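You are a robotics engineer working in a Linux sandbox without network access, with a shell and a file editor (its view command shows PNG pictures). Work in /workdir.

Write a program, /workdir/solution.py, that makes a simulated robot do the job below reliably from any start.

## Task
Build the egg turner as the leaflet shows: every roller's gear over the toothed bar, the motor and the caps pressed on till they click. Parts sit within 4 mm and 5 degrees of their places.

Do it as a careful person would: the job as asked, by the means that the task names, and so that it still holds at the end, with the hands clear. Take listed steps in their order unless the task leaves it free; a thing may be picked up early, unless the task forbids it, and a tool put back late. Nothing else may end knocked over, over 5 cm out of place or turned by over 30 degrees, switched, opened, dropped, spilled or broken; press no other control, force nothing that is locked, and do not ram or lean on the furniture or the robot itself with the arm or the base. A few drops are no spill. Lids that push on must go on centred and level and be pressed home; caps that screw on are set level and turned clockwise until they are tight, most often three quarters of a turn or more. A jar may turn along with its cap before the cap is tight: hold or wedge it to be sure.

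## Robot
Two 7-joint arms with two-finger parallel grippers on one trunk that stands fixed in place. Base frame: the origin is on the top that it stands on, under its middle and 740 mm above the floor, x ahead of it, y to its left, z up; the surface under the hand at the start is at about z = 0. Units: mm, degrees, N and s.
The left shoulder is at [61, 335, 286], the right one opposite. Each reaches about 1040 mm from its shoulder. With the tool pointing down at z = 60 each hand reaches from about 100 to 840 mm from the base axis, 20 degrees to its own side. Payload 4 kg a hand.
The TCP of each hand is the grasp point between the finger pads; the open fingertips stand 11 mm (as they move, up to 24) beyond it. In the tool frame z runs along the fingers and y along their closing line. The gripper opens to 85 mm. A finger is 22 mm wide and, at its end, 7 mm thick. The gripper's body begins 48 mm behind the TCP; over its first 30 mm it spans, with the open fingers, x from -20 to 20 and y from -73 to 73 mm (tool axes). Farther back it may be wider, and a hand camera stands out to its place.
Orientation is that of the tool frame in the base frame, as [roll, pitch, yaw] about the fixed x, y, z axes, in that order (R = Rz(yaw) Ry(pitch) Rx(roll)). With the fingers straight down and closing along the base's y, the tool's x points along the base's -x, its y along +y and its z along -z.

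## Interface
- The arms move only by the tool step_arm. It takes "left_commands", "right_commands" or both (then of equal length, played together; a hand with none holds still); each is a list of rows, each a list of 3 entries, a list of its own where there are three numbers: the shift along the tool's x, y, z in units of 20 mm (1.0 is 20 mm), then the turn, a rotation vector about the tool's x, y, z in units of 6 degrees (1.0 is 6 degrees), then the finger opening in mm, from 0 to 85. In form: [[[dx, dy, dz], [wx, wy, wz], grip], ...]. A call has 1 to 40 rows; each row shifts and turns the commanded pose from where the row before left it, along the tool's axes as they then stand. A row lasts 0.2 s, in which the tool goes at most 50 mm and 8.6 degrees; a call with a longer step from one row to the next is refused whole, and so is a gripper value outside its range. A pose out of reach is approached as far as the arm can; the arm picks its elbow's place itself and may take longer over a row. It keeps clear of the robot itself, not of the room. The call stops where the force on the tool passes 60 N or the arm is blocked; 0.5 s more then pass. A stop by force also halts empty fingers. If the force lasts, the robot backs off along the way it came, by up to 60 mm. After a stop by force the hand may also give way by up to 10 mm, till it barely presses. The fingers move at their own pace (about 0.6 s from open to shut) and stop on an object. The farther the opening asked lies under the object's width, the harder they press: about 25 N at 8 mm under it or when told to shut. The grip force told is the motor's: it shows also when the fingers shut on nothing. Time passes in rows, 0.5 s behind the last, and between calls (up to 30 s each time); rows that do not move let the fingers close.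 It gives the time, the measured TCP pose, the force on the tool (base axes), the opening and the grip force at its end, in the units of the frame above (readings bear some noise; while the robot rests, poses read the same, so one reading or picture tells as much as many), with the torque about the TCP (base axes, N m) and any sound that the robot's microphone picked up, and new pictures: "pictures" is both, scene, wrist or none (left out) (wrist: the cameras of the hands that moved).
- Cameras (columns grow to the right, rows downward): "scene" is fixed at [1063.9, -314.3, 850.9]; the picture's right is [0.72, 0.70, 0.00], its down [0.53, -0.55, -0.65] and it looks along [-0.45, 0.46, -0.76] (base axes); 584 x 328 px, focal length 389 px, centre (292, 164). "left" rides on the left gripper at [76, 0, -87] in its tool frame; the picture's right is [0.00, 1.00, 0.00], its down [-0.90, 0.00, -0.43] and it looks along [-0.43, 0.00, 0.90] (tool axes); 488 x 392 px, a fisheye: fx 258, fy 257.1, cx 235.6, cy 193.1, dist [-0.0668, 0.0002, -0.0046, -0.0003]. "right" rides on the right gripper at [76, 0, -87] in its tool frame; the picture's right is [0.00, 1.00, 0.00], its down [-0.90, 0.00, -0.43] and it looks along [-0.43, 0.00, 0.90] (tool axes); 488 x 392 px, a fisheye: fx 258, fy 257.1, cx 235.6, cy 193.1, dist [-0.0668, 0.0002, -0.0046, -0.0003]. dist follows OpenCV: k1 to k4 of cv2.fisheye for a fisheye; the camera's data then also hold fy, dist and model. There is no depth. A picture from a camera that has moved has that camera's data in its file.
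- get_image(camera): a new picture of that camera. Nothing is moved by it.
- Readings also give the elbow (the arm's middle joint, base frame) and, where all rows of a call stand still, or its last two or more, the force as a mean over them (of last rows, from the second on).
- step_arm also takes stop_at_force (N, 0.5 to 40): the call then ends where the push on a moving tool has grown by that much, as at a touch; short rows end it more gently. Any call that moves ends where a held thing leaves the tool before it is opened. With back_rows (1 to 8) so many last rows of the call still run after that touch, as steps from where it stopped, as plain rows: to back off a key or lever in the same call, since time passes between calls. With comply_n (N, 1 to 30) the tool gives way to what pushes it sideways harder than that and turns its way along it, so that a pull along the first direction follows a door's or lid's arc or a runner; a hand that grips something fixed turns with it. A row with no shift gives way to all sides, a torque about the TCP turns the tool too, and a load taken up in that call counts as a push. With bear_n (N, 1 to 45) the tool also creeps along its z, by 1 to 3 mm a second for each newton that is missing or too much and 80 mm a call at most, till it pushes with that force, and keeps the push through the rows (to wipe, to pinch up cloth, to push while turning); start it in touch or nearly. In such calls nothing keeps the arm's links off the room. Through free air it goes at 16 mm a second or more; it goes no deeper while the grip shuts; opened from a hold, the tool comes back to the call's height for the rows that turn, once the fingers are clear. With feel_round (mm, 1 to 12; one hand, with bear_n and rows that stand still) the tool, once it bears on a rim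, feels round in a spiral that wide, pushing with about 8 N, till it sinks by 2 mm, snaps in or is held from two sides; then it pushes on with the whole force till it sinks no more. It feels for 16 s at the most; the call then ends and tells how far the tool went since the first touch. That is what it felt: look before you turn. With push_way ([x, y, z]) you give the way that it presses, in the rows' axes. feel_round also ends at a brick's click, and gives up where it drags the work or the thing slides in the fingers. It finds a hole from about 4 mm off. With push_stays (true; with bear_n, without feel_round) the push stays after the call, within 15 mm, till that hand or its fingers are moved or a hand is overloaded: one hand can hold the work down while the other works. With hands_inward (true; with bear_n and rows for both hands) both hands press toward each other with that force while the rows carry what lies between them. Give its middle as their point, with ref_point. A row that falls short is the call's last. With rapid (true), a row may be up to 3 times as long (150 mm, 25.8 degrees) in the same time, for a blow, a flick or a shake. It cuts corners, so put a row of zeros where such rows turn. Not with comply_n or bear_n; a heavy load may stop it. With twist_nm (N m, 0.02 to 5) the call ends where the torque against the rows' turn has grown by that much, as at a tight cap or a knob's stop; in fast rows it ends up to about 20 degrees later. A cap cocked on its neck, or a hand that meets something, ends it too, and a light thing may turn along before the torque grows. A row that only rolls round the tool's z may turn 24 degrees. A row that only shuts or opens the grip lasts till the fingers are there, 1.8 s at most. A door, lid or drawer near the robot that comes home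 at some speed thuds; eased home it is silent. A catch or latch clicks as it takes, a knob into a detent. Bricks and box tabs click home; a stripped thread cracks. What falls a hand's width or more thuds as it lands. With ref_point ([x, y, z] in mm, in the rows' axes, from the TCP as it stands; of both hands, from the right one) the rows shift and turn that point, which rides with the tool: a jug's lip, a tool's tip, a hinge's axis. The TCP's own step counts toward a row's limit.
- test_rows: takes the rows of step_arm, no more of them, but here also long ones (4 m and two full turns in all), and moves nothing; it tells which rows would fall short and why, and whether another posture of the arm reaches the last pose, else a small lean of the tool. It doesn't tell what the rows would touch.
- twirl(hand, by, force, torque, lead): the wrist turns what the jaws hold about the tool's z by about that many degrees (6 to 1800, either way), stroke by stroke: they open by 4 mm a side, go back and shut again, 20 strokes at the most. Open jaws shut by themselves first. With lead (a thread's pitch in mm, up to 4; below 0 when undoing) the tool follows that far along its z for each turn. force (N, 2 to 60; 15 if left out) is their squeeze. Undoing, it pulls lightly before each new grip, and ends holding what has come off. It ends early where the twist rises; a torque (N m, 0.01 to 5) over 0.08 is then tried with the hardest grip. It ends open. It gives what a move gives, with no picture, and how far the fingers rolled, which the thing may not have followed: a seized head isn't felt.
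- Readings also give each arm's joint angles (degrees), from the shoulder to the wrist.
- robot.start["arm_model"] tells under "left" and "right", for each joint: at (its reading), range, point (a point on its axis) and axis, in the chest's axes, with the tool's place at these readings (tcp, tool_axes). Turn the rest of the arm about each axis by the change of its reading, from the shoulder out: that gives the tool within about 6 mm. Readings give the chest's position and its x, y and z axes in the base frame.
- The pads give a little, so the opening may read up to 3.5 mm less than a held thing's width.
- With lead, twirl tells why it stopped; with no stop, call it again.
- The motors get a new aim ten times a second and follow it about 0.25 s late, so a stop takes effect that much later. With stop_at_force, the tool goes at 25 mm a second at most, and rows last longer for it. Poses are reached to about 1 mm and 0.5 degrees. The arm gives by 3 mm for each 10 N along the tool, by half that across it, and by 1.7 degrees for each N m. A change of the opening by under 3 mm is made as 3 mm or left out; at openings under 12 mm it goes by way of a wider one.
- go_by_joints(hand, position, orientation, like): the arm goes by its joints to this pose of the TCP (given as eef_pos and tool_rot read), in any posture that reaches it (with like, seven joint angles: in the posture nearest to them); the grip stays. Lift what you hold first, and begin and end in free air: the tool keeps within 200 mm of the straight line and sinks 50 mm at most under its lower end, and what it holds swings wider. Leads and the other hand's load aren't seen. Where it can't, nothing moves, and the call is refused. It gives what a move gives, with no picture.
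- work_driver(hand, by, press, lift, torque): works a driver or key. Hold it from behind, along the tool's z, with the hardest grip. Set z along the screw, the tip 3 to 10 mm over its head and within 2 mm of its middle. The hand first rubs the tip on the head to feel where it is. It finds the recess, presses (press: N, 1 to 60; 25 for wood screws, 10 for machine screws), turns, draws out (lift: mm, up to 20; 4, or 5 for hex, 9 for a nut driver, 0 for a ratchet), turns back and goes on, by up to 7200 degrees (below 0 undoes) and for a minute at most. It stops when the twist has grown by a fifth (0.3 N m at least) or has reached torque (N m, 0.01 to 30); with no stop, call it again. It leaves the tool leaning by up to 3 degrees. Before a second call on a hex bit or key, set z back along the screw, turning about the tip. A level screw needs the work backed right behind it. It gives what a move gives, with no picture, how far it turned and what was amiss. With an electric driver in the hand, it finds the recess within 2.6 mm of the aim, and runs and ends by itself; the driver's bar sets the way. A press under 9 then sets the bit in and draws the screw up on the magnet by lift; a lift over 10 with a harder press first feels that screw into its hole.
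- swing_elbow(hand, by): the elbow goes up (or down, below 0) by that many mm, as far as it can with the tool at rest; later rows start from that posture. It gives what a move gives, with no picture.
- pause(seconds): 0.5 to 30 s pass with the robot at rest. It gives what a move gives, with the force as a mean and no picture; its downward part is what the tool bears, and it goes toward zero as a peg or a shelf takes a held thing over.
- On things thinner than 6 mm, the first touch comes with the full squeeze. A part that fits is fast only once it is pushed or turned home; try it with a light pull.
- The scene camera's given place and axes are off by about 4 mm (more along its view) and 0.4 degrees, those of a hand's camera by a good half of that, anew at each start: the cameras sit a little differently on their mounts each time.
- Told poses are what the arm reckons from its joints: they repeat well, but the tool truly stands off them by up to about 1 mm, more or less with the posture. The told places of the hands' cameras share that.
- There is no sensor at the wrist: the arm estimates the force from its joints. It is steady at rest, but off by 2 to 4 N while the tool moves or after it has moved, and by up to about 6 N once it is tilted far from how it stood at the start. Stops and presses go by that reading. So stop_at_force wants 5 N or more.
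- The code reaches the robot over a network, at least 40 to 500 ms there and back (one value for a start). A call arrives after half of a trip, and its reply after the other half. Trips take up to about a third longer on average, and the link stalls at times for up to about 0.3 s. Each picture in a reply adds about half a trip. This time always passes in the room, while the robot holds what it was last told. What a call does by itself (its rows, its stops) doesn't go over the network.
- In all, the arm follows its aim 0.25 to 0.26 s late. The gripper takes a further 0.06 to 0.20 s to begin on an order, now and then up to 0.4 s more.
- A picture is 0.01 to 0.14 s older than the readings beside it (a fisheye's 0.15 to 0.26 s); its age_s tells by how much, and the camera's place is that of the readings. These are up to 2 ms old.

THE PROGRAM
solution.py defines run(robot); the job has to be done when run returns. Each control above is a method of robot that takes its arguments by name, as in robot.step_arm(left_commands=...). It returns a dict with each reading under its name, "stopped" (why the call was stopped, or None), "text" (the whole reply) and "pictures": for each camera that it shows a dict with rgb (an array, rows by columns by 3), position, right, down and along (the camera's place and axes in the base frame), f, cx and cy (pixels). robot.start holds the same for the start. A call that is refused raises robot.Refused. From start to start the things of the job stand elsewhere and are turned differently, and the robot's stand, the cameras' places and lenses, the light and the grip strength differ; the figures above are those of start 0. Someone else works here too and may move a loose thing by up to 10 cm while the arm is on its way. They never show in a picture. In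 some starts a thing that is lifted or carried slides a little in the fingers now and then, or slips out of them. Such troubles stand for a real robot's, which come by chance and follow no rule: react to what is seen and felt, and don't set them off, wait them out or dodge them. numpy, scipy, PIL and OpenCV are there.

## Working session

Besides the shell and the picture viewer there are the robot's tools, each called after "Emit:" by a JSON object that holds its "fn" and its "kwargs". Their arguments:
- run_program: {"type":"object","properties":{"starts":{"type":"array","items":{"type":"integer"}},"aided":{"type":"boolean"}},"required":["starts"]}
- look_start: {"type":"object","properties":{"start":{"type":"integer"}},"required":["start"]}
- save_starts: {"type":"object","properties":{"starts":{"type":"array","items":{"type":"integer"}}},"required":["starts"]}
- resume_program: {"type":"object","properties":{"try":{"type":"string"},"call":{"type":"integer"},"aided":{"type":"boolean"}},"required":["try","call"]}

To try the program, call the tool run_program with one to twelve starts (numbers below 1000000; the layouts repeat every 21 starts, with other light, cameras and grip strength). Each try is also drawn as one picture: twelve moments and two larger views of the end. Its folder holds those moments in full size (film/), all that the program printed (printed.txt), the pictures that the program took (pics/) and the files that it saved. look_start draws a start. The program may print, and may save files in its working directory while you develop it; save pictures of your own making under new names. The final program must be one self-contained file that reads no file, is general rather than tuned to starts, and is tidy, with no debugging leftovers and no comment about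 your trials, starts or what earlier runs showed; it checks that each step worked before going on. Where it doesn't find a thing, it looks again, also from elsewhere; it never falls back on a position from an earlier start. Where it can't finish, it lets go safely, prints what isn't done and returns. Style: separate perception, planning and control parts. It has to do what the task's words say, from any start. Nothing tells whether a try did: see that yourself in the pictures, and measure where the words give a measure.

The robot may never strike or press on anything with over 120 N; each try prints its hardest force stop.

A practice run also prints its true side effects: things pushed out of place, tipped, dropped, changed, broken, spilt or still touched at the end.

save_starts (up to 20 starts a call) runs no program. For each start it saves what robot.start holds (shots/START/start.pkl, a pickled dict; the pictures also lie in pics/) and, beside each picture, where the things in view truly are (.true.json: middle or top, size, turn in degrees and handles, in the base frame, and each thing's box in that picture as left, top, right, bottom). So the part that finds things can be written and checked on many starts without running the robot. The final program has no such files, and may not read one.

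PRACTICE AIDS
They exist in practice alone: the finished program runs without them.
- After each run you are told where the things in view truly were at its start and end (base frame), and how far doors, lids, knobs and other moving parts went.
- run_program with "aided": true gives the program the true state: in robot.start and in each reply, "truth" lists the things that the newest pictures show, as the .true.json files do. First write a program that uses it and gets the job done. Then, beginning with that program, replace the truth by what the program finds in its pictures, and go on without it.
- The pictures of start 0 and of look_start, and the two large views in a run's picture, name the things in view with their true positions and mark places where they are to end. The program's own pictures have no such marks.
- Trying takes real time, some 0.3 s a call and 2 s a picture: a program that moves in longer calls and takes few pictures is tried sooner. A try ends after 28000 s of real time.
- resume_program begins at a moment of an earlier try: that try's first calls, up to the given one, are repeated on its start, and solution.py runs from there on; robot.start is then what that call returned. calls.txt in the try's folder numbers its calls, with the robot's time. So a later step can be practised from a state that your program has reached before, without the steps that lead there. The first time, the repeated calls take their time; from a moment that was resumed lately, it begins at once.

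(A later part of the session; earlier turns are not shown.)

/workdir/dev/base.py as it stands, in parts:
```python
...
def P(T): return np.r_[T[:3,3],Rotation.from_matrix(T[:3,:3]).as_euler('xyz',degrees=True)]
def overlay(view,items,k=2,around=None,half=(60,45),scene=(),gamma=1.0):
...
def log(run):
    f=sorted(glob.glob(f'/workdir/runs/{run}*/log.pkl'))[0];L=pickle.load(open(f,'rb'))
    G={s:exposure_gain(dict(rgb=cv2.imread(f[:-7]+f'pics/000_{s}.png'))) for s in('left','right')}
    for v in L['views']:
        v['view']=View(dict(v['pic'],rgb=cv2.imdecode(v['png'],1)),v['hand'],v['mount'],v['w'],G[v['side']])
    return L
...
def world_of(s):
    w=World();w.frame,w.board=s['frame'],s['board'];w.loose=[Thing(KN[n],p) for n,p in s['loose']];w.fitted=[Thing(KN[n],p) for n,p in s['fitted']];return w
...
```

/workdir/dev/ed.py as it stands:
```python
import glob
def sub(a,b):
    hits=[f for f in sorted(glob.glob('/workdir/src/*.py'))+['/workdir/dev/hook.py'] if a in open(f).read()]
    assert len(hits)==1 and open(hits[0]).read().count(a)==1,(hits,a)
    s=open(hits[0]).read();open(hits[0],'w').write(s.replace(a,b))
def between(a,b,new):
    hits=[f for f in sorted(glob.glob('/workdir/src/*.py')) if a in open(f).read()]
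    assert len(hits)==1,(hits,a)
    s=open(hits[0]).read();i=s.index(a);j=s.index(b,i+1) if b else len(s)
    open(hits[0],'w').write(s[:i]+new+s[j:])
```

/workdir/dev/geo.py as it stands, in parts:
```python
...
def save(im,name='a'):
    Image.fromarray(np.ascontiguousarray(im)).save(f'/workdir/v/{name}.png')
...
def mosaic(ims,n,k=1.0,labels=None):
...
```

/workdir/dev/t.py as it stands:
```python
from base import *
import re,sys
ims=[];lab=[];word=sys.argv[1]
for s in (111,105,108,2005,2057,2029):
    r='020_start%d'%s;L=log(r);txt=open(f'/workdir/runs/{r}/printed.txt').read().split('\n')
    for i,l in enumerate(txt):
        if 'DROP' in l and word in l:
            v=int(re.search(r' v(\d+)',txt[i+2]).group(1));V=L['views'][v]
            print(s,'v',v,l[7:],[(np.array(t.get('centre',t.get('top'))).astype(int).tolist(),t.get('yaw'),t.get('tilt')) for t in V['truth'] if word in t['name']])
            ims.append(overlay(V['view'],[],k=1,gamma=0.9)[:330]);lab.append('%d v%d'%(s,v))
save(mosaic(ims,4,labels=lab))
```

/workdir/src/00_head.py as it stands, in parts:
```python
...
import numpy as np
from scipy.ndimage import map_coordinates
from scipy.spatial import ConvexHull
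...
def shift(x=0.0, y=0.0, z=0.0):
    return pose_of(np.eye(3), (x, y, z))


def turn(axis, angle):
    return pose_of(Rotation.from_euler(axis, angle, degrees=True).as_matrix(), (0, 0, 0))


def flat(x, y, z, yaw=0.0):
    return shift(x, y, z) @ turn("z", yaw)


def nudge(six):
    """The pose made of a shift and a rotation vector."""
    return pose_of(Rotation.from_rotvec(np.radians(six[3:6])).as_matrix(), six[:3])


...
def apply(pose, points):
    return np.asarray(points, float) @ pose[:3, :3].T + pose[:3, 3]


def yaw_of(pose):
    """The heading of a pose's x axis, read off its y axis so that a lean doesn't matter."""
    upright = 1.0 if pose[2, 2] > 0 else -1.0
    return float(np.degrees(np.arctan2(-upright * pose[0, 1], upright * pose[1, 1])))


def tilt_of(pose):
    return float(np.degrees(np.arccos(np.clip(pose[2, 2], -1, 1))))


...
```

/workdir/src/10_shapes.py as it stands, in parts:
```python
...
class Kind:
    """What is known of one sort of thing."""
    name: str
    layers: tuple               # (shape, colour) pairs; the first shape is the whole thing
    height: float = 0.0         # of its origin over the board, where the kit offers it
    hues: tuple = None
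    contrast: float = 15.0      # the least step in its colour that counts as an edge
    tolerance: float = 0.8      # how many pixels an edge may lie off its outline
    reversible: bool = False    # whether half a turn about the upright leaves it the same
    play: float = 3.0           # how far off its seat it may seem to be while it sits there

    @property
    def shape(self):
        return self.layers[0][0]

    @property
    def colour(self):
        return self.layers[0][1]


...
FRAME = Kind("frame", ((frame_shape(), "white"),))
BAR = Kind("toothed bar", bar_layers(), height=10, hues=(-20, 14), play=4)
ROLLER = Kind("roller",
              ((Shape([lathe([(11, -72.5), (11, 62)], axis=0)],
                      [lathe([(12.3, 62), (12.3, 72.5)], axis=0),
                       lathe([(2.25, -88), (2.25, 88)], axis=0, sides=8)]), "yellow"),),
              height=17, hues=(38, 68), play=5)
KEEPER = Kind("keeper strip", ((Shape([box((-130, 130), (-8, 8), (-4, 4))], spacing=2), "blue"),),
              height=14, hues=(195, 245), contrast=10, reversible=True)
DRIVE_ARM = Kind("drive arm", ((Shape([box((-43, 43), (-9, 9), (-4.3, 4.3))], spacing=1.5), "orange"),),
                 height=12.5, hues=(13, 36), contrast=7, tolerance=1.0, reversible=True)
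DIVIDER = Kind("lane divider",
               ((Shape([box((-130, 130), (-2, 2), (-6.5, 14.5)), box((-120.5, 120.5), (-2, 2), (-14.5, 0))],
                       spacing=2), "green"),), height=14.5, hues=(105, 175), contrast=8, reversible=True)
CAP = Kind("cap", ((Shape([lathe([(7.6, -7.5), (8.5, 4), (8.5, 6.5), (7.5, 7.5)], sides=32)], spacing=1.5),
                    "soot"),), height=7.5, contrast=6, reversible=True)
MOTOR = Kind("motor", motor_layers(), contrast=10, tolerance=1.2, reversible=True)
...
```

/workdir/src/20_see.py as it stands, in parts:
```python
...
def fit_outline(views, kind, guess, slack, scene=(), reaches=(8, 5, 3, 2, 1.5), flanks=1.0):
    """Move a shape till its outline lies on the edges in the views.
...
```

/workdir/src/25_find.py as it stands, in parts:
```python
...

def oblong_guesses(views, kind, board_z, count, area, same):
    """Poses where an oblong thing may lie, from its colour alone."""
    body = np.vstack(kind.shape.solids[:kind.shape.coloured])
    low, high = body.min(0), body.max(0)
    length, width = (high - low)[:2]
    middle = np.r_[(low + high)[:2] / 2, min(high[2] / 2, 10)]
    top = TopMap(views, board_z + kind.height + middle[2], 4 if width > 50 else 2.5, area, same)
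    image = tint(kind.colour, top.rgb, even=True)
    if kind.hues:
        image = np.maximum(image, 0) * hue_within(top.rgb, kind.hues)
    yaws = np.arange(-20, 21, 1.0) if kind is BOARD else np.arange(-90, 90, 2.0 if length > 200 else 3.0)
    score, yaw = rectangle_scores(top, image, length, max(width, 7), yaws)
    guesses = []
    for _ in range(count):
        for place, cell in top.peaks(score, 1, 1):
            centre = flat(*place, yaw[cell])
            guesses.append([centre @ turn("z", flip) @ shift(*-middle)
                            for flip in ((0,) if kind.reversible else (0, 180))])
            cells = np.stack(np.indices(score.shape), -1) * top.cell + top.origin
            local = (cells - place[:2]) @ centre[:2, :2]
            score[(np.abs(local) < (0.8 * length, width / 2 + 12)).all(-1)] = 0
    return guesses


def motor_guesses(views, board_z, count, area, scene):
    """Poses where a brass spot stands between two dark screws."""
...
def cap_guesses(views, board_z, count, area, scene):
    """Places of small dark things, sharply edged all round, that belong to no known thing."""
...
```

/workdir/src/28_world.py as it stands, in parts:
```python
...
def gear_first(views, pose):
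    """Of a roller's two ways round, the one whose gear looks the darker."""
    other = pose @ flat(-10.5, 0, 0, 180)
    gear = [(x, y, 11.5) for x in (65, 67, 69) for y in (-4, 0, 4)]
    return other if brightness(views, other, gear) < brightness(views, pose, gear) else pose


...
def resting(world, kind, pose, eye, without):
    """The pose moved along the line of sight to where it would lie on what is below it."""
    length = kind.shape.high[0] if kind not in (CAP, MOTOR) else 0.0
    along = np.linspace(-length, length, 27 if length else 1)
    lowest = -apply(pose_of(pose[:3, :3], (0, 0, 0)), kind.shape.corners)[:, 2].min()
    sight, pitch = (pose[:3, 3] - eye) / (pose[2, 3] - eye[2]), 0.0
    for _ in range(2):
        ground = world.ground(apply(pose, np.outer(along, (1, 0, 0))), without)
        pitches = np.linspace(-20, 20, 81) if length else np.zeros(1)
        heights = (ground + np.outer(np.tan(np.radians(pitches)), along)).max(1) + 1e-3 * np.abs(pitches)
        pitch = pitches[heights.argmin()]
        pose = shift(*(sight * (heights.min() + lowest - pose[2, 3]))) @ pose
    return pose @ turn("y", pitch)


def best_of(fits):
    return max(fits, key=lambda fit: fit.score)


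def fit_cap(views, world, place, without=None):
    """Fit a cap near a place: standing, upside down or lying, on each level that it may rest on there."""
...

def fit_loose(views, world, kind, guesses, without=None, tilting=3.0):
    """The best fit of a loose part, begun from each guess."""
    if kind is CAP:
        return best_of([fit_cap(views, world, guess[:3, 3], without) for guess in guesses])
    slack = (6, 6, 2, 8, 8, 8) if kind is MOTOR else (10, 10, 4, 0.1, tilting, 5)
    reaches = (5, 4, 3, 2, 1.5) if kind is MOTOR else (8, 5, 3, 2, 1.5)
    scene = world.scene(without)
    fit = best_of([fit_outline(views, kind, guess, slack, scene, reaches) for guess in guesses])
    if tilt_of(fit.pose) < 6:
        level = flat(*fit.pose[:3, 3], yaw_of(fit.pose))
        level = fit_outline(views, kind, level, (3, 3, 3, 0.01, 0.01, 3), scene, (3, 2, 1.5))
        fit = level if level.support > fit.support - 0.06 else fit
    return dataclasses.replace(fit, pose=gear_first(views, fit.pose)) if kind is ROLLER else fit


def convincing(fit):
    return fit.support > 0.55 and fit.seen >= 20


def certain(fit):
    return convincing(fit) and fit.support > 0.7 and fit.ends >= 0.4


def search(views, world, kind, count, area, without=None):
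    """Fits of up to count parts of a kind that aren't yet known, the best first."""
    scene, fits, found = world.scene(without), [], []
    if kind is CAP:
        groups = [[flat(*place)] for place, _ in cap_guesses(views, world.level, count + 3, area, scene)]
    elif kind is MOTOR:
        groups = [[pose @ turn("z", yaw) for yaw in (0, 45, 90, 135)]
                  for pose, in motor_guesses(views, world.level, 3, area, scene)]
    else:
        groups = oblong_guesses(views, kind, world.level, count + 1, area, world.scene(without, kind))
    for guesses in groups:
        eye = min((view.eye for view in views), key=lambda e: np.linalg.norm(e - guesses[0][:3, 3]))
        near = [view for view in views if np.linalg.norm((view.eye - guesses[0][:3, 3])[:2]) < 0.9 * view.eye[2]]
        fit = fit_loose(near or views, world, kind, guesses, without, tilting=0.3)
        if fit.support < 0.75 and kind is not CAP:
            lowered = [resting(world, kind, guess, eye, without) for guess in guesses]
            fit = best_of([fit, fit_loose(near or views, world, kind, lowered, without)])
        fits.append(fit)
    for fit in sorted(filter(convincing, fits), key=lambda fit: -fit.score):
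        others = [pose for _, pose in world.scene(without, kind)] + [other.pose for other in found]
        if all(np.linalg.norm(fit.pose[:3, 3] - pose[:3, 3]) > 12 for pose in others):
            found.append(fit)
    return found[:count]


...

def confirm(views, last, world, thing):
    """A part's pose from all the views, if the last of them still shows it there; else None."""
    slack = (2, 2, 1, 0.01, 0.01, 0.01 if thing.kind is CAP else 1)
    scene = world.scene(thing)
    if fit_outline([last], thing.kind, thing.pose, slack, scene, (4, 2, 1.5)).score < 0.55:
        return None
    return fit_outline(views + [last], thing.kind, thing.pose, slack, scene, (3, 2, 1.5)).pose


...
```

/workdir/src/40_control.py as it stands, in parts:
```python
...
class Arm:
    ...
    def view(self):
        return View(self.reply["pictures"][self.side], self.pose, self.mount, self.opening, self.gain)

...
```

View /workdir/v/a.png

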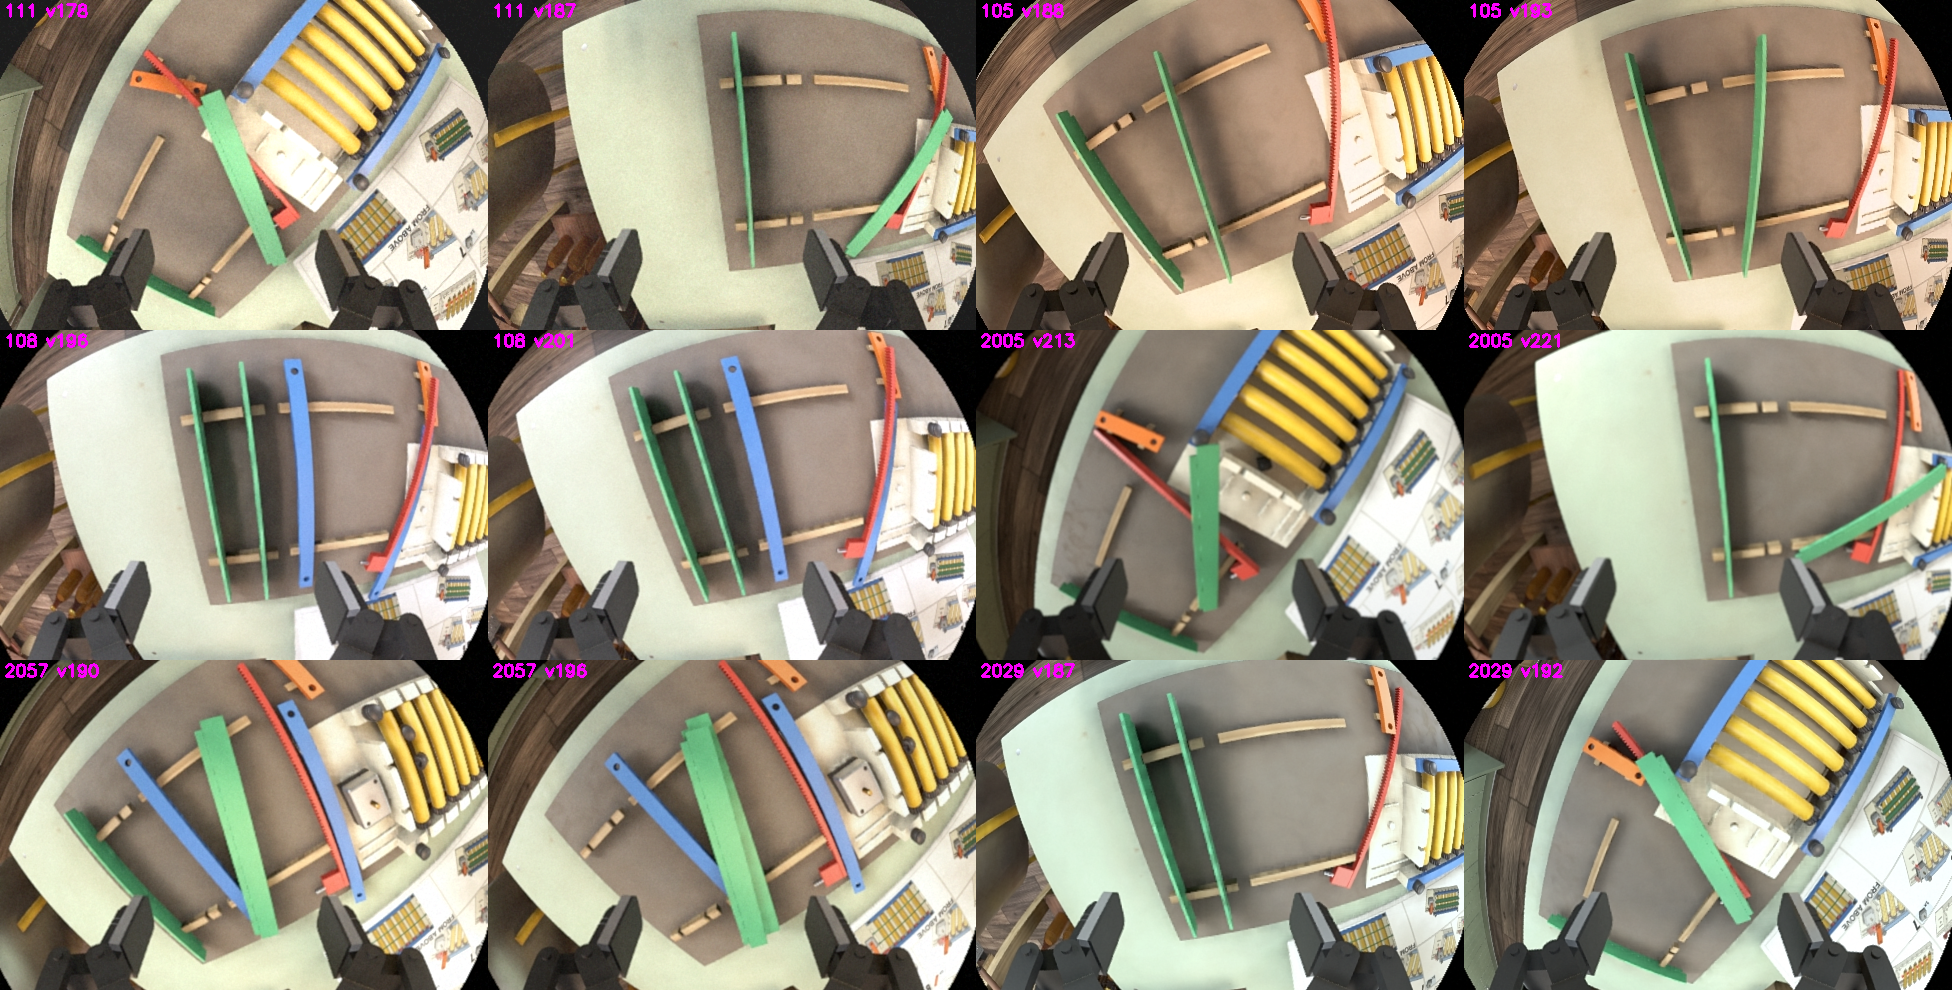

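```bash
cd /workdir/dev; python t.py motor | cut -c1-160; cp ../v/a.png ../v/b.png; python t.py cap | cut -c1-250
```

```text
111 v 156 motor row 2 [741. 238. 140.] []
105 v 159 motor row 6 [641. 141. 140.] []
105 v 164 motor row 4 [587. 170. 140.] []
108 v 170 motor row 5 [592.   9. 140.] []
2005 v 186 motor row 3 [548. -41. 140.] []
2005 v 191 motor row 7 [543.  67. 140.] []
2057 v 180 motor row 1 [689. 231. 140.] []
2057 v 183 motor row 5 [656. 245. 140.] []
2029 v 161 motor row 2 [704. 186. 140.] []
111 v 142 cap row 0 [736.  88. 141.] [([613, 267, 59], 66.0, 0), ([449, 267, 59], -56.0, 0), ([449, 33, 59], 80.0, 0), ([737, 87, 17], 131.0, 0)]
108 v 138 cap row 4 [636. 187. 140.] [([765, -63, 17], -17.0, 0), ([723, 171, 17], 154.0, 0), ([723, -20, 17], -63.0, 0), ([759, 292, 17], -75.0, 0)]
108 v 143 cap row 0 [723. 170. 141.] [([765, -63, 17], -17.0, 0), ([723, 170, 17], 150.0, 0), ([723, -20, 17], -63.0, 0), ([759, 292, 17], -75.0, 0)]
108 v 146 cap row 2 [659. 184. 140.] [([765, -63, 17], -17.0, 0), ([724, 172, 17], 157.0, 0), ([723, -20, 17], -63.0, 0), ([759, 292, 17], -75.0, 0)]
2005 v 125 cap row 8 [449. 268. 140.] [([751, 182, 8], -90.0, 90), ([739, -10, 17], -24.0, 0), ([635, -22, 17], 121.0, 0), ([536, 259, 21], 49.0, 87)]
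2005 v 141 cap row 7 [636. 207. 140.] [([751, 182, 8], -90.0, 90), ([686, 118, 17], 24.0, 87), ([448, 267, 59], 165.0, 0), ([536, 259, 21], 49.0, 87)]
2005 v 162 cap row 1 [532. -93. 140.] [([548, -120, 17], -168.0, 0), ([613, 267, 59], 59.0, 0), ([449, 267, 59], 165.0, 0), ([536, 259, 21], 49.0, 87)]
2057 v 138 cap row 6 [516. 242. 140.] [([734, 105, 17], -2.0, 0), ([725, -24, 17], -23.0, 0), ([683, 43, 17], 104.0, 0), ([574, 224, 42], -19.0, 31)]
2057 v 147 cap row 8 [495. 222. 140.] [([734, 105, 17], -2.0, 0), ([725, -24, 17], -23.0, 0), ([538, 221, 41], -139.0, 114), ([574, 224, 42], -19.0, 29)]
2057 v 159 cap row 4 [682. 102. 140.] [([448, 267, 59], 13.0, 0), ([710, 32, 17], -21.0, 0), ([538, 221, 41], -139.0, 114), ([574, 224, 42], -19.0, 29)]
2029 v 120 cap row 4 [624. 124. 140.] [([448, 267, 59], 105.0, 0), ([629, 47, 17], -120.0, 0), ([702, 332, 17], 160.0, 0), ([649, 336, 17], -108.0, 0)]
2029 v 138 cap row 1 [617.  33. 140.] [([449, 267, 59], 105.0, 0), ([631, 49, 17], -128.0, 0), ([448, 33, 59], -142.0, 0), ([613, 266, 60], 178.0, 0)]
2029 v 143 cap row 1 [617.  32. 140.] [([449, 267, 59], 105.0, 0), ([634, 53, 17], -119.0, 0), ([448, 33, 59], -142.0, 0), ([612, 266, 60], 178.0, 0)]
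```

View /workdir/v/b.png

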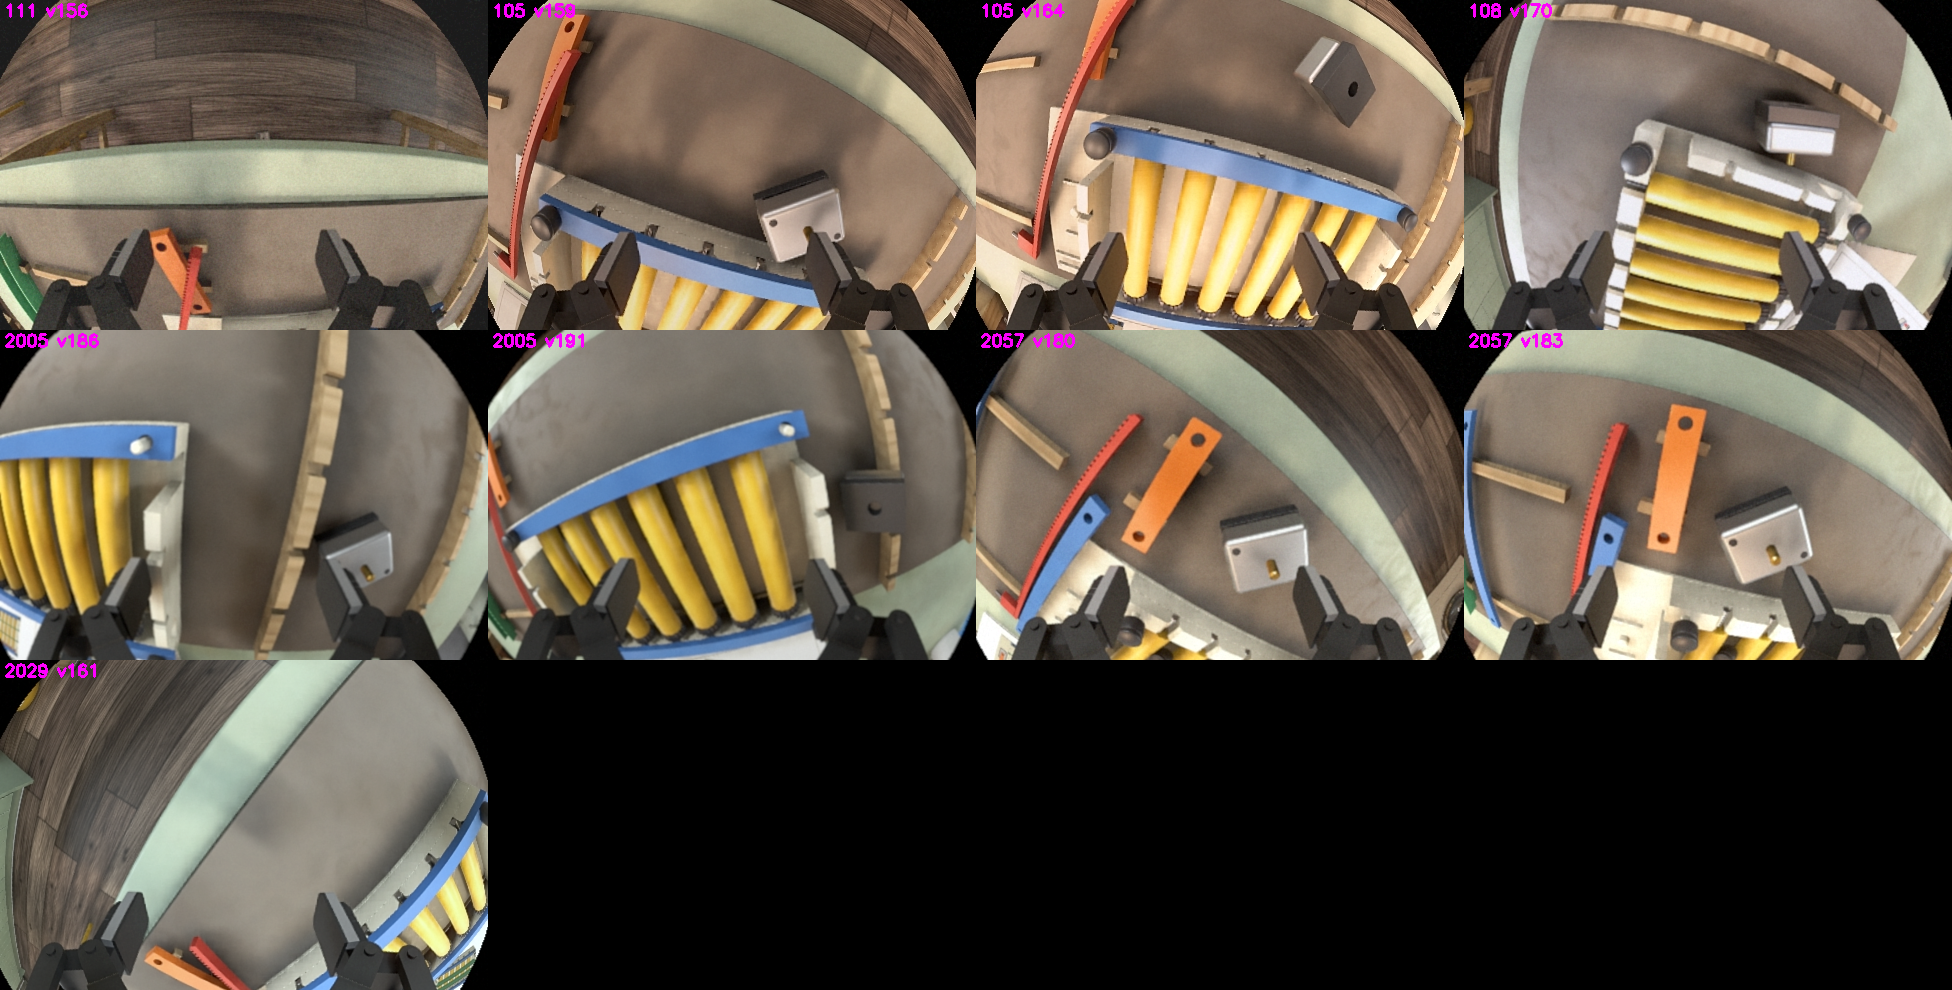

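View /workdir/v/a.png

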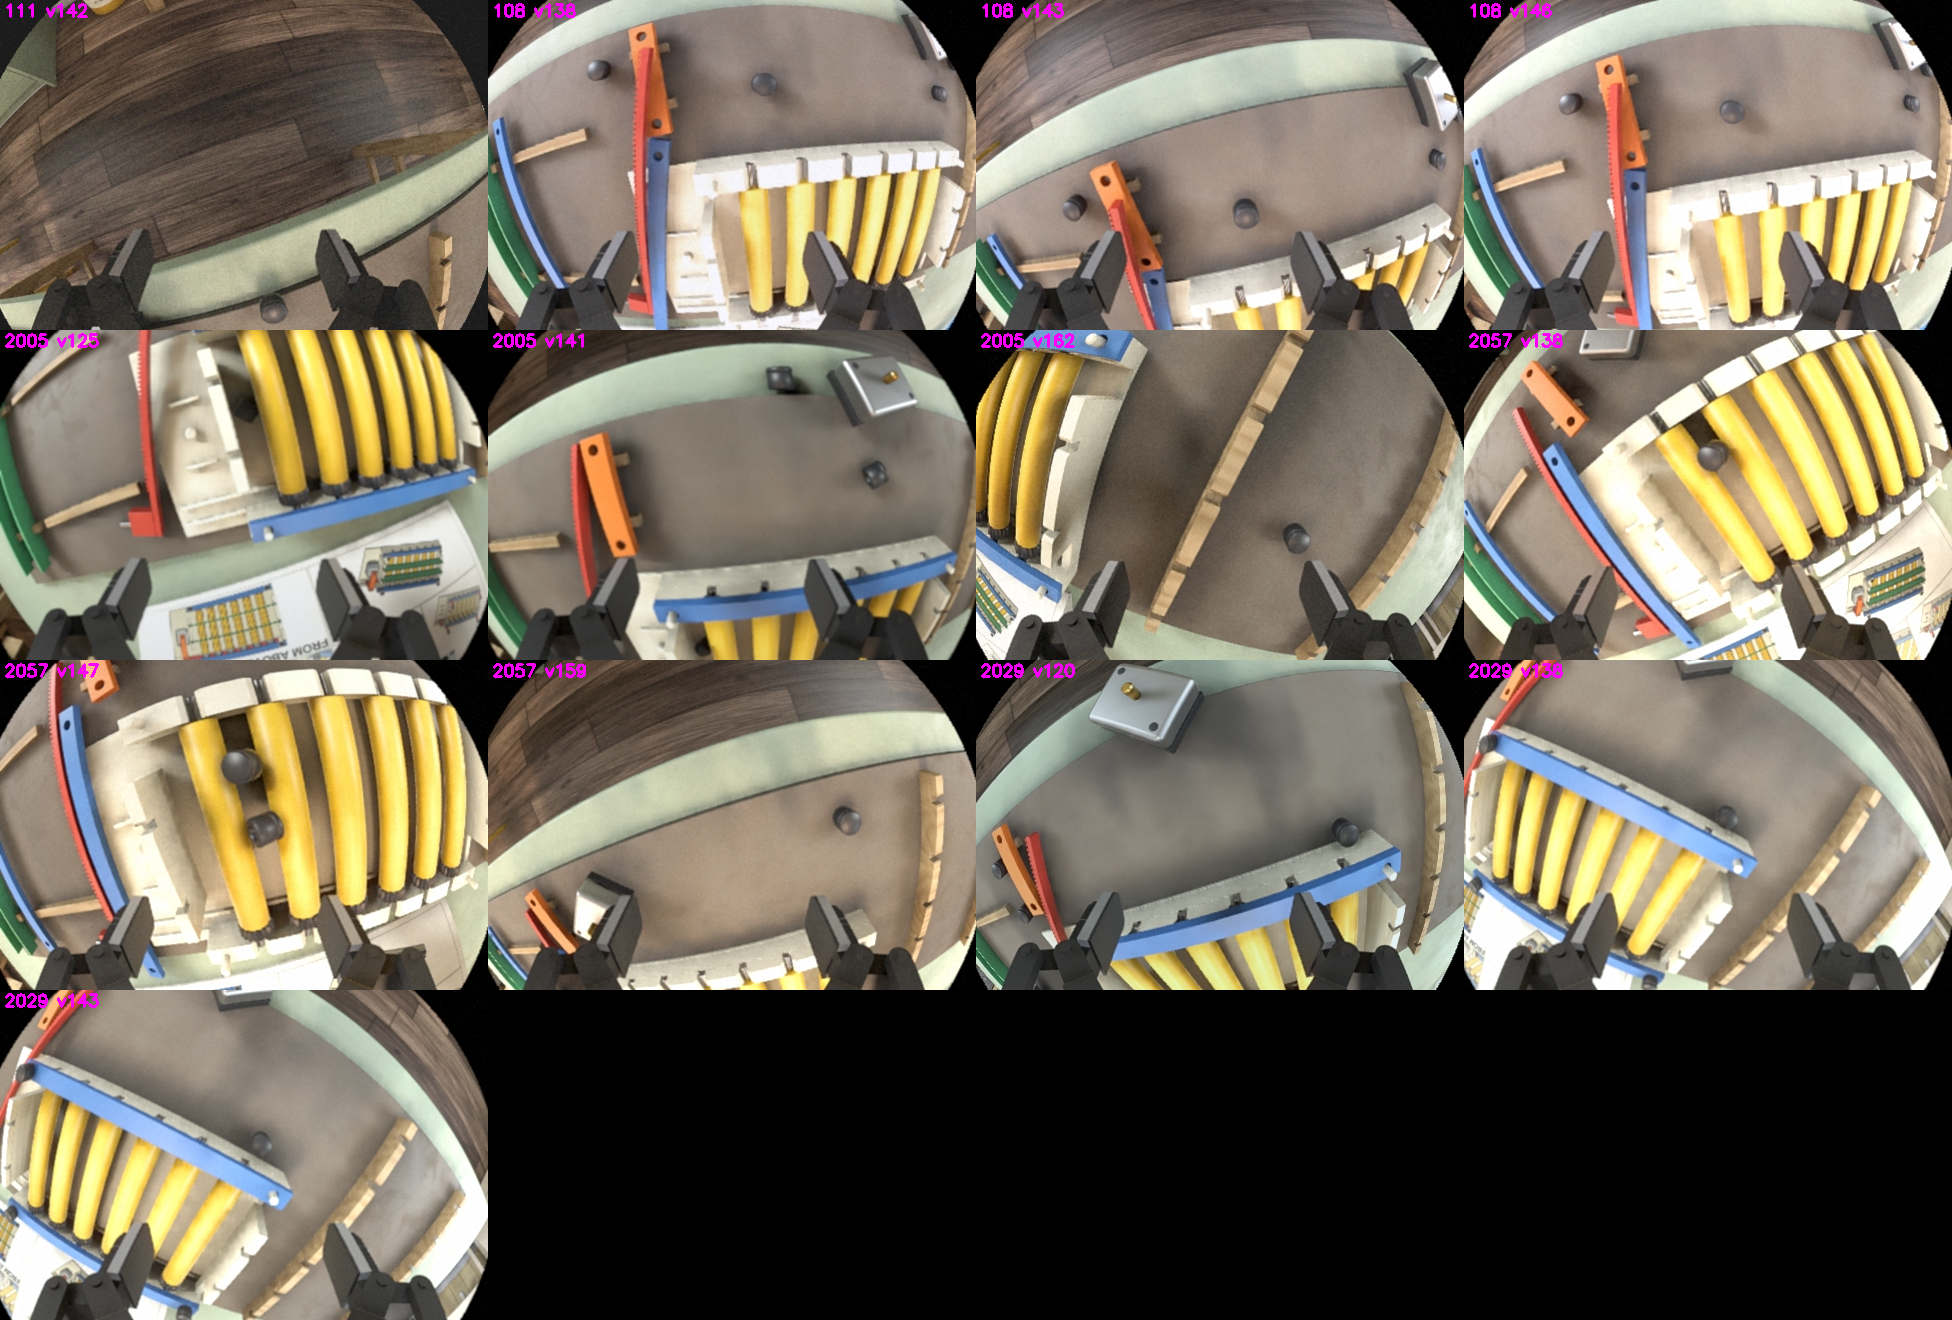

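```bash
cd /workdir; rm -rf src_bak2; cp -r src src_bak2; cd dev; cat > e.py <<'E'
from ed import *
# ---- poses
sub('''    """The heading of a pose's x axis, read off its y axis so that a lean doesn't matter."""
    upright''','''    """The heading of a pose's x axis, read off its y axis where that is level enough, so a lean doesn't matter."""
    if on_side(pose):
        return float(np.degrees(np.arctan2(pose[1, 0], pose[0, 0])))
    upright''')
sub('''def yaw_of(pose):''','''def on_side(pose):
    return abs(pose[2, 1]) > 0.72


def yaw_of(pose):''')
sub("from scipy.ndimage import map_coordinates","from scipy.ndimage import map_coordinates, maximum_filter1d")
# ---- kinds
sub("""    play: float = 3.0 ""","""    lies: tuple = (0,)          # the turns about its length in which it may come to rest
    play: float = 3.0 """)
sub("hues=(-20, 14), play=4)","hues=(-20, 14), lies=(0, 90, -90), play=4)")
sub("hues=(195, 245), contrast=10, reversible=True)","hues=(195, 245), contrast=10, reversible=True, lies=(0, 90))")
sub("contrast=7, tolerance=1.0, reversible=True)","contrast=7, tolerance=1.0, reversible=True, lies=(0, 90))")
sub('''spacing=2), "green"),), height=14.5, hues=(105, 175), contrast=8, reversible=True)''','''spacing=2), "green"),),
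               height=14.5, hues=(105, 175), contrast=8, reversible=True, lies=(0, 90, -90))''')
# ---- guesses
sub('''def oblong_guesses(views, kind, board_z, count, area, same):
    """Poses where an oblong thing may lie, from its colour alone."""
    body = np.vstack(kind.shape.solids[:kind.shape.coloured])
''','''def oblong_guesses(views, kind, board_z, count, area, same, lie=0):
    """Poses where an oblong thing may lie, from its colour alone."""
    solids = kind.shape.solids[:kind.shape.coloured]
    body = apply(turn("x", lie), np.vstack([solid for solid in solids if np.ptp(solid[:, 0]) > kind.shape.high[0]]))
''')
sub('''turn("z", flip) @ shift(*-middle)
''','''turn("z", flip) @ shift(*-middle) @ turn("x", lie)
''')
sub('''    return pose @ turn("y", pitch)
''','''    return pose @ nudge(np.r_[0, 0, 0, pitch * np.cross(pose[2, :3], (1, 0, 0))])
''')
between('def fit_loose(','def convincing(','''def as_it_lies(pose, slack):
    """The slack of a part that stands upright, put into the axes of one that may lie on its side."""
    along, across, up, _, pitch, yaw = slack
    return (along, up, across, 6, yaw, pitch) if on_side(pose) else slack


def fit_loose(views, world, kind, guesses, without=None, tilting=3.0):
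    """The best fit of a loose part, begun from each guess."""
    if kind is CAP:
        return best_of([fit_cap(views, world, guess[:3, 3], without) for guess in guesses])
    slack = (6, 6, 2, 8, 8, 8) if kind is MOTOR else (10, 10, 4, 0.1, tilting, 5)
    reaches = (5, 4, 3, 2, 1.5) if kind is MOTOR else (8, 5, 3, 2, 1.5)
    scene = world.scene(without)
    fit = best_of([fit_outline(views, kind, guess, as_it_lies(guess, slack), scene, reaches) for guess in guesses])
    if tilt_of(fit.pose) < 6:
        level = flat(*fit.pose[:3, 3], yaw_of(fit.pose))
        level = fit_outline(views, kind, level, (3, 3, 3, 0.01, 0.01, 3), scene, (3, 2, 1.5))
        fit = level if level.support > fit.support - 0.06 else fit
    return dataclasses.replace(fit, pose=gear_first(views, fit.pose)) if kind is ROLLER else fit


''')
between('def search(','def confirm(','''def clear_cut(fit):
    return certain(fit) and fit.support > 0.85


def candidates(views, world, kind, count, area, without, lie):
    """Fits at the likeliest places for parts of a kind that lie one way."""
    scene = world.scene(without)
    if kind is CAP:
        groups = [[flat(*place)] for place, _ in cap_guesses(views, world.level, count + 3, area, scene)]
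    elif kind is MOTOR:
        groups = [[pose @ turn("z", yaw) for yaw in (0, 45, 90, 135)]
                  for pose, in motor_guesses(views, world.level, 3, area, scene)]
    else:
        groups = oblong_guesses(views, kind, world.level, count + 1, area, world.scene(without, kind), lie)
    for guesses in groups:
        eye = min((view.eye for view in views), key=lambda e: np.linalg.norm(e - guesses[0][:3, 3]))
        near = [view for view in views if np.linalg.norm((view.eye - guesses[0][:3, 3])[:2]) < 0.9 * view.eye[2]]
        fit = fit_loose(near or views, world, kind, guesses, without, tilting=0.3)
        if not clear_cut(fit) and kind is not CAP:
            lowered = [resting(world, kind, guess, eye, without) for guess in guesses]
            fit = best_of([fit, fit_loose(near or views, world, kind, lowered, without)])
        yield fit


def search(views, world, kind, count, area, without=None):
    """Fits of up to count parts of a kind that aren't yet known, the best first."""
    fits, found = [], []
    for lie in kind.lies:
        if sum(map(clear_cut, fits)) < count:
            fits += candidates(views, world, kind, count, area, without, lie)
    for fit in sorted(filter(convincing, fits), key=lambda fit: -fit.score):
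        others = [pose for _, pose in world.scene(without, kind)] + [other.pose for other in found]
        if all(np.linalg.norm(fit.pose[:3, 3] - pose[:3, 3]) > 12 for pose in others):
            found.append(fit)
    return found[:count]


def refind(views, world, thing):
    """A loose part's fit where it was last seen, or near there; None if the views don't show it."""
    fit = fit_loose(views, world, thing.kind, [thing.pose], thing)
    if clear_cut(fit) or (certain(fit) and len(thing.kind.lies) == 1):
        return fit
    area = world.area(thing.pose[:3, 3], 130 + thing.kind.shape.high[0])
    fit = best_of([fit] + search(views, world, thing.kind, 1, area, thing))
    return fit if convincing(fit) else None


''')
sub('''    slack = (2, 2, 1, 0.01, 0.01, 0.01 if thing.kind is CAP else 1)
''','''    slack = as_it_lies(thing.pose, (2, 2, 1, 0.01, 0.01, 0.01 if thing.kind is CAP else 1))
''')
E
python e.py; cat > t.py <<'E'
from base import *
import re,sys
ims=[];lab=[]
for word in ('bar','divider','keeper'):
  for s in (111,105,108,2005,2057,2029):
    r='020_start%d'%s;L=log(r);txt=open(f'/workdir/runs/{r}/printed.txt').read().split('\n')
    for i,l in enumerate(txt):
        if 'DROP' in l and word in l:
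            v=int(re.search(r' v(\d+)',txt[i+2]).group(1));V=L['views'][v]
            w=world_of(V['state']);th=w.loose[-1];views=[L['views'][v+k]['view'] for k in (0,1)]
            t=time.time();fit=refind(views,w,th)
            if fit is None: print(s,v,word,'none');continue
            c=apply(fit.pose,(th.kind.shape.low+th.kind.shape.high)/2)
            T=min([t for t in V['truth'] if word in t['name']],key=lambda t:np.linalg.norm(t['centre']-c))
            print(s,v,word,'%.2f/%.2f/%d'%(fit.support,fit.ends,fit.seen),np.round(c-T['centre'],1),'yaw %.0f/%.0f tilt %.0f/%d  %.1fs'%(yaw_of(fit.pose),T['yaw'],tilt_of(fit.pose),T['tilt'],time.time()-t))
E
python t.py | cut -c1-200
```

```text
111 15 bar 0.81/0.80/478 [ 0.3  1.5 -1. ] yaw 165/166 tilt 88/90  4.3s
105 15 bar 0.83/0.82/537 [ 0.4  0.7 -1. ] yaw 161/161 tilt 90/90  4.7s
108 15 bar 0.94/0.82/478 [-0.1  0.3 -1.2] yaw 166/166 tilt 90/90  4.2s
2005 15 bar 0.95/0.83/540 [2.4 0.8 1.2] yaw -180/180 tilt 0/0  0.3s
2005 18 bar 0.69/0.73/542 [-0.9  2.6  0.4] yaw 165/165 tilt 86/90  6.1s
2057 15 bar 0.94/0.84/538 [ 0.9  0.6 -2.6] yaw 174/174 tilt 89/90  3.5s
2029 15 bar 0.91/0.80/495 [0.9 0.4 0.3] yaw 153/153 tilt 97/100  3.4s
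111 178 divider 0.94/0.98/577 [ 0.1 -0.2  0. ] yaw -34/146 tilt 84/89  2.5s
111 187 divider 0.97/0.85/426 [-0.7 -0.6  0.7] yaw -0/180 tilt 0/0  0.8s
105 188 divider 0.99/1.00/548 [-0.2  0.3  0.3] yaw -12/168 tilt 0/0  1.0s
105 193 divider 0.99/1.00/578 [-0.1  0.9 -0.1] yaw -12/168 tilt 0/0  0.3s
108 196 divider 1.00/1.00/417 [-0.   0.1 -0.9] yaw -0/180 tilt 0/0  1.2s
108 201 divider 0.94/1.00/529 [ 0.4  0.2 -0.7] yaw 0/-180 tilt 0/0  1.2s
2005 213 divider 0.96/0.95/448 [0.7 0.3 0.6] yaw -59/120 tilt 101/106  2.2s
2005 221 divider 0.96/0.97/419 [-0.7 -0.2  0.6] yaw -0/180 tilt 0/0  0.8s
2057 190 divider 0.96/0.94/539 [ 0.7  0.1 -0.7] yaw -20/160 tilt 89/95  2.1s
2057 196 divider 0.56/0.85/580 [ 0.8 -0.9  0.5] yaw -20/160 tilt 92/95  3.1s
2029 187 divider 0.99/1.00/496 [ 0.4  1.  -0.7] yaw -0/180 tilt 0/0  1.1s
2029 192 divider 0.88/0.52/550 [ 2.6 -0.2  0.4] yaw -32/148 tilt 84/94  2.5s
111 104 keeper 0.99/1.00/568 [-0.3  0.5  0.2] yaw 0/-180 tilt 0/0  0.2s
111 107 keeper 1.00/1.00/526 [ 0.4  0.3 -0.6] yaw -1/179 tilt 0/0  0.8s
105 104 keeper 0.99/1.00/434 [0.  0.7 0.2] yaw 7/-174 tilt 0/0  1.0s
105 109 keeper 0.99/1.00/540 [0.6 0.2 0.4] yaw 3/-178 tilt 0/0  1.1s
108 115 keeper 0.82/0.88/419 [ 2.6  1.4 -3.6] yaw -14/165 tilt 0/6  2.3s
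2005 100 keeper 0.97/0.97/560 [-0.2  0.6  0.9] yaw -0/180 tilt 0/0  0.9s
2005 105 keeper 0.97/0.96/568 [-0.7  0.4  2.4] yaw 0/180 tilt 0/0  0.2s
2057 113 keeper 0.87/0.98/459 [ 2.2  0.7 -1.8] yaw -11/169 tilt 2/9  1.6s
2029 92 keeper 1.00/1.00/556 [0.1 0.3 1.2] yaw -3/177 tilt 0/0  0.2s
2029 95 keeper 1.00/1.00/545 [ 1.6 -0.1  0.2] yaw -15/166 tilt 0/0  1.3s
```

```bash
cd /workdir/dev; cat > t.py <<'E'
from base import *
ims=[];lab=[]
for s,v in ((111,178),(2057,190),(2029,192)):
    L=log('020_start%d'%s);V=L['views'][v]
    w=world_of(V['state']);th=w.loose[-1];views=[L['views'][v+k]['view'] for k in (0,1)]
    fit=refind(views,w,th);print(s,P(fit.pose),fit.support,[t for t in V['truth'] if 'div' in t['name']][0])
    for d in (-10,-5,0,5,10):
        f=fit_outline(views,DIVIDER,fit.pose@turn('x',d),(3,3,3,.01,3,3),w.scene(th),(3,2,1.5));print('   ',d,'%.0f %.2f %.2f'%(tilt_of(f.pose),f.support,f.ends),P(f.pose))
    for vw in views:
        for x in (-115,115):
            ims.append(overlay(vw,[(DIVIDER.shape,fit.pose)],k=5,around=apply(fit.pose,(x,0,0)),half=(40,30),scene=w.scene(th)));lab.append(str(s))
save(mosaic(ims,4,labels=lab))
E
python t.py | cut -c1-250
```

```text
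111 [534.14 364.77  26.01  84.47  -5.33 -34.18] 0.9376083188908145 {'name': 'lane divider', 'centre': [534.0, 365.0, 26.0], 'size': [260.0, 4.0, 29.0], 'yaw': 146.0, 'tilt': 89, 'foot_top_z': [12.0, 40.0]}
    -10 75 0.92 0.71 [533.55 365.24  26.09  74.47  -5.25 -34.12]
    -5 80 0.93 0.80 [533.88 364.98  26.07  79.47  -5.29 -34.15]
    0 84 0.94 0.98 [534.13 364.77  26.04  84.47  -5.35 -34.19]
    5 89 0.94 1.00 [534.25 364.7   25.95  89.48  -5.35 -34.26]
    10 94 0.89 0.97 [534.29 364.55  25.86  94.47  -5.19 -34.17]
2057 [560.68 441.14  25.29  89.27   0.81 -20.43] 0.9573283858998145 {'name': 'lane divider', 'centre': [560.0, 441.0, 26.0], 'size': [260.0, 4.0, 29.0], 'yaw': 160.0, 'tilt': 95, 'foot_top_z': [19.0, 33.0]}
    -10 79 0.70 0.69 [560.74 441.39  23.36  79.27   1.12 -20.29]
    -5 84 0.94 0.75 [560.81 441.18  25.02  84.27   1.2  -20.29]
    0 89 0.96 0.95 [561.   440.98  25.38  89.27   1.26 -20.3 ]
    5 94 0.97 1.00 [561.24 440.87  25.44  94.27   1.36 -20.27]
    10 99 0.93 1.00 [561.43 440.79  25.62  99.27   1.48 -20.21]
2029 [551.58 344.81  25.36  84.48  -0.93 -31.71] 0.8818181818181818 {'name': 'lane divider', 'centre': [549.0, 345.0, 25.0], 'size': [260.0, 4.0, 29.0], 'yaw': 148.0, 'tilt': 94, 'foot_top_z': [18.0, 32.0]}
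    -10 75 0.88 0.55 [550.28 345.78  25.25  74.49  -2.45 -32.18]
    -5 79 0.88 0.57 [550.61 345.46  25.47  79.49  -2.08 -32.09]
    0 84 0.88 0.55 [550.84 345.17  25.62  84.49  -1.84 -32.02]
    5 89 0.88 0.54 [550.98 344.97  25.67  89.48  -1.58 -31.95]
    10 94 0.82 0.53 [551.13 344.94  25.29  94.48  -1.4  -31.99]
```

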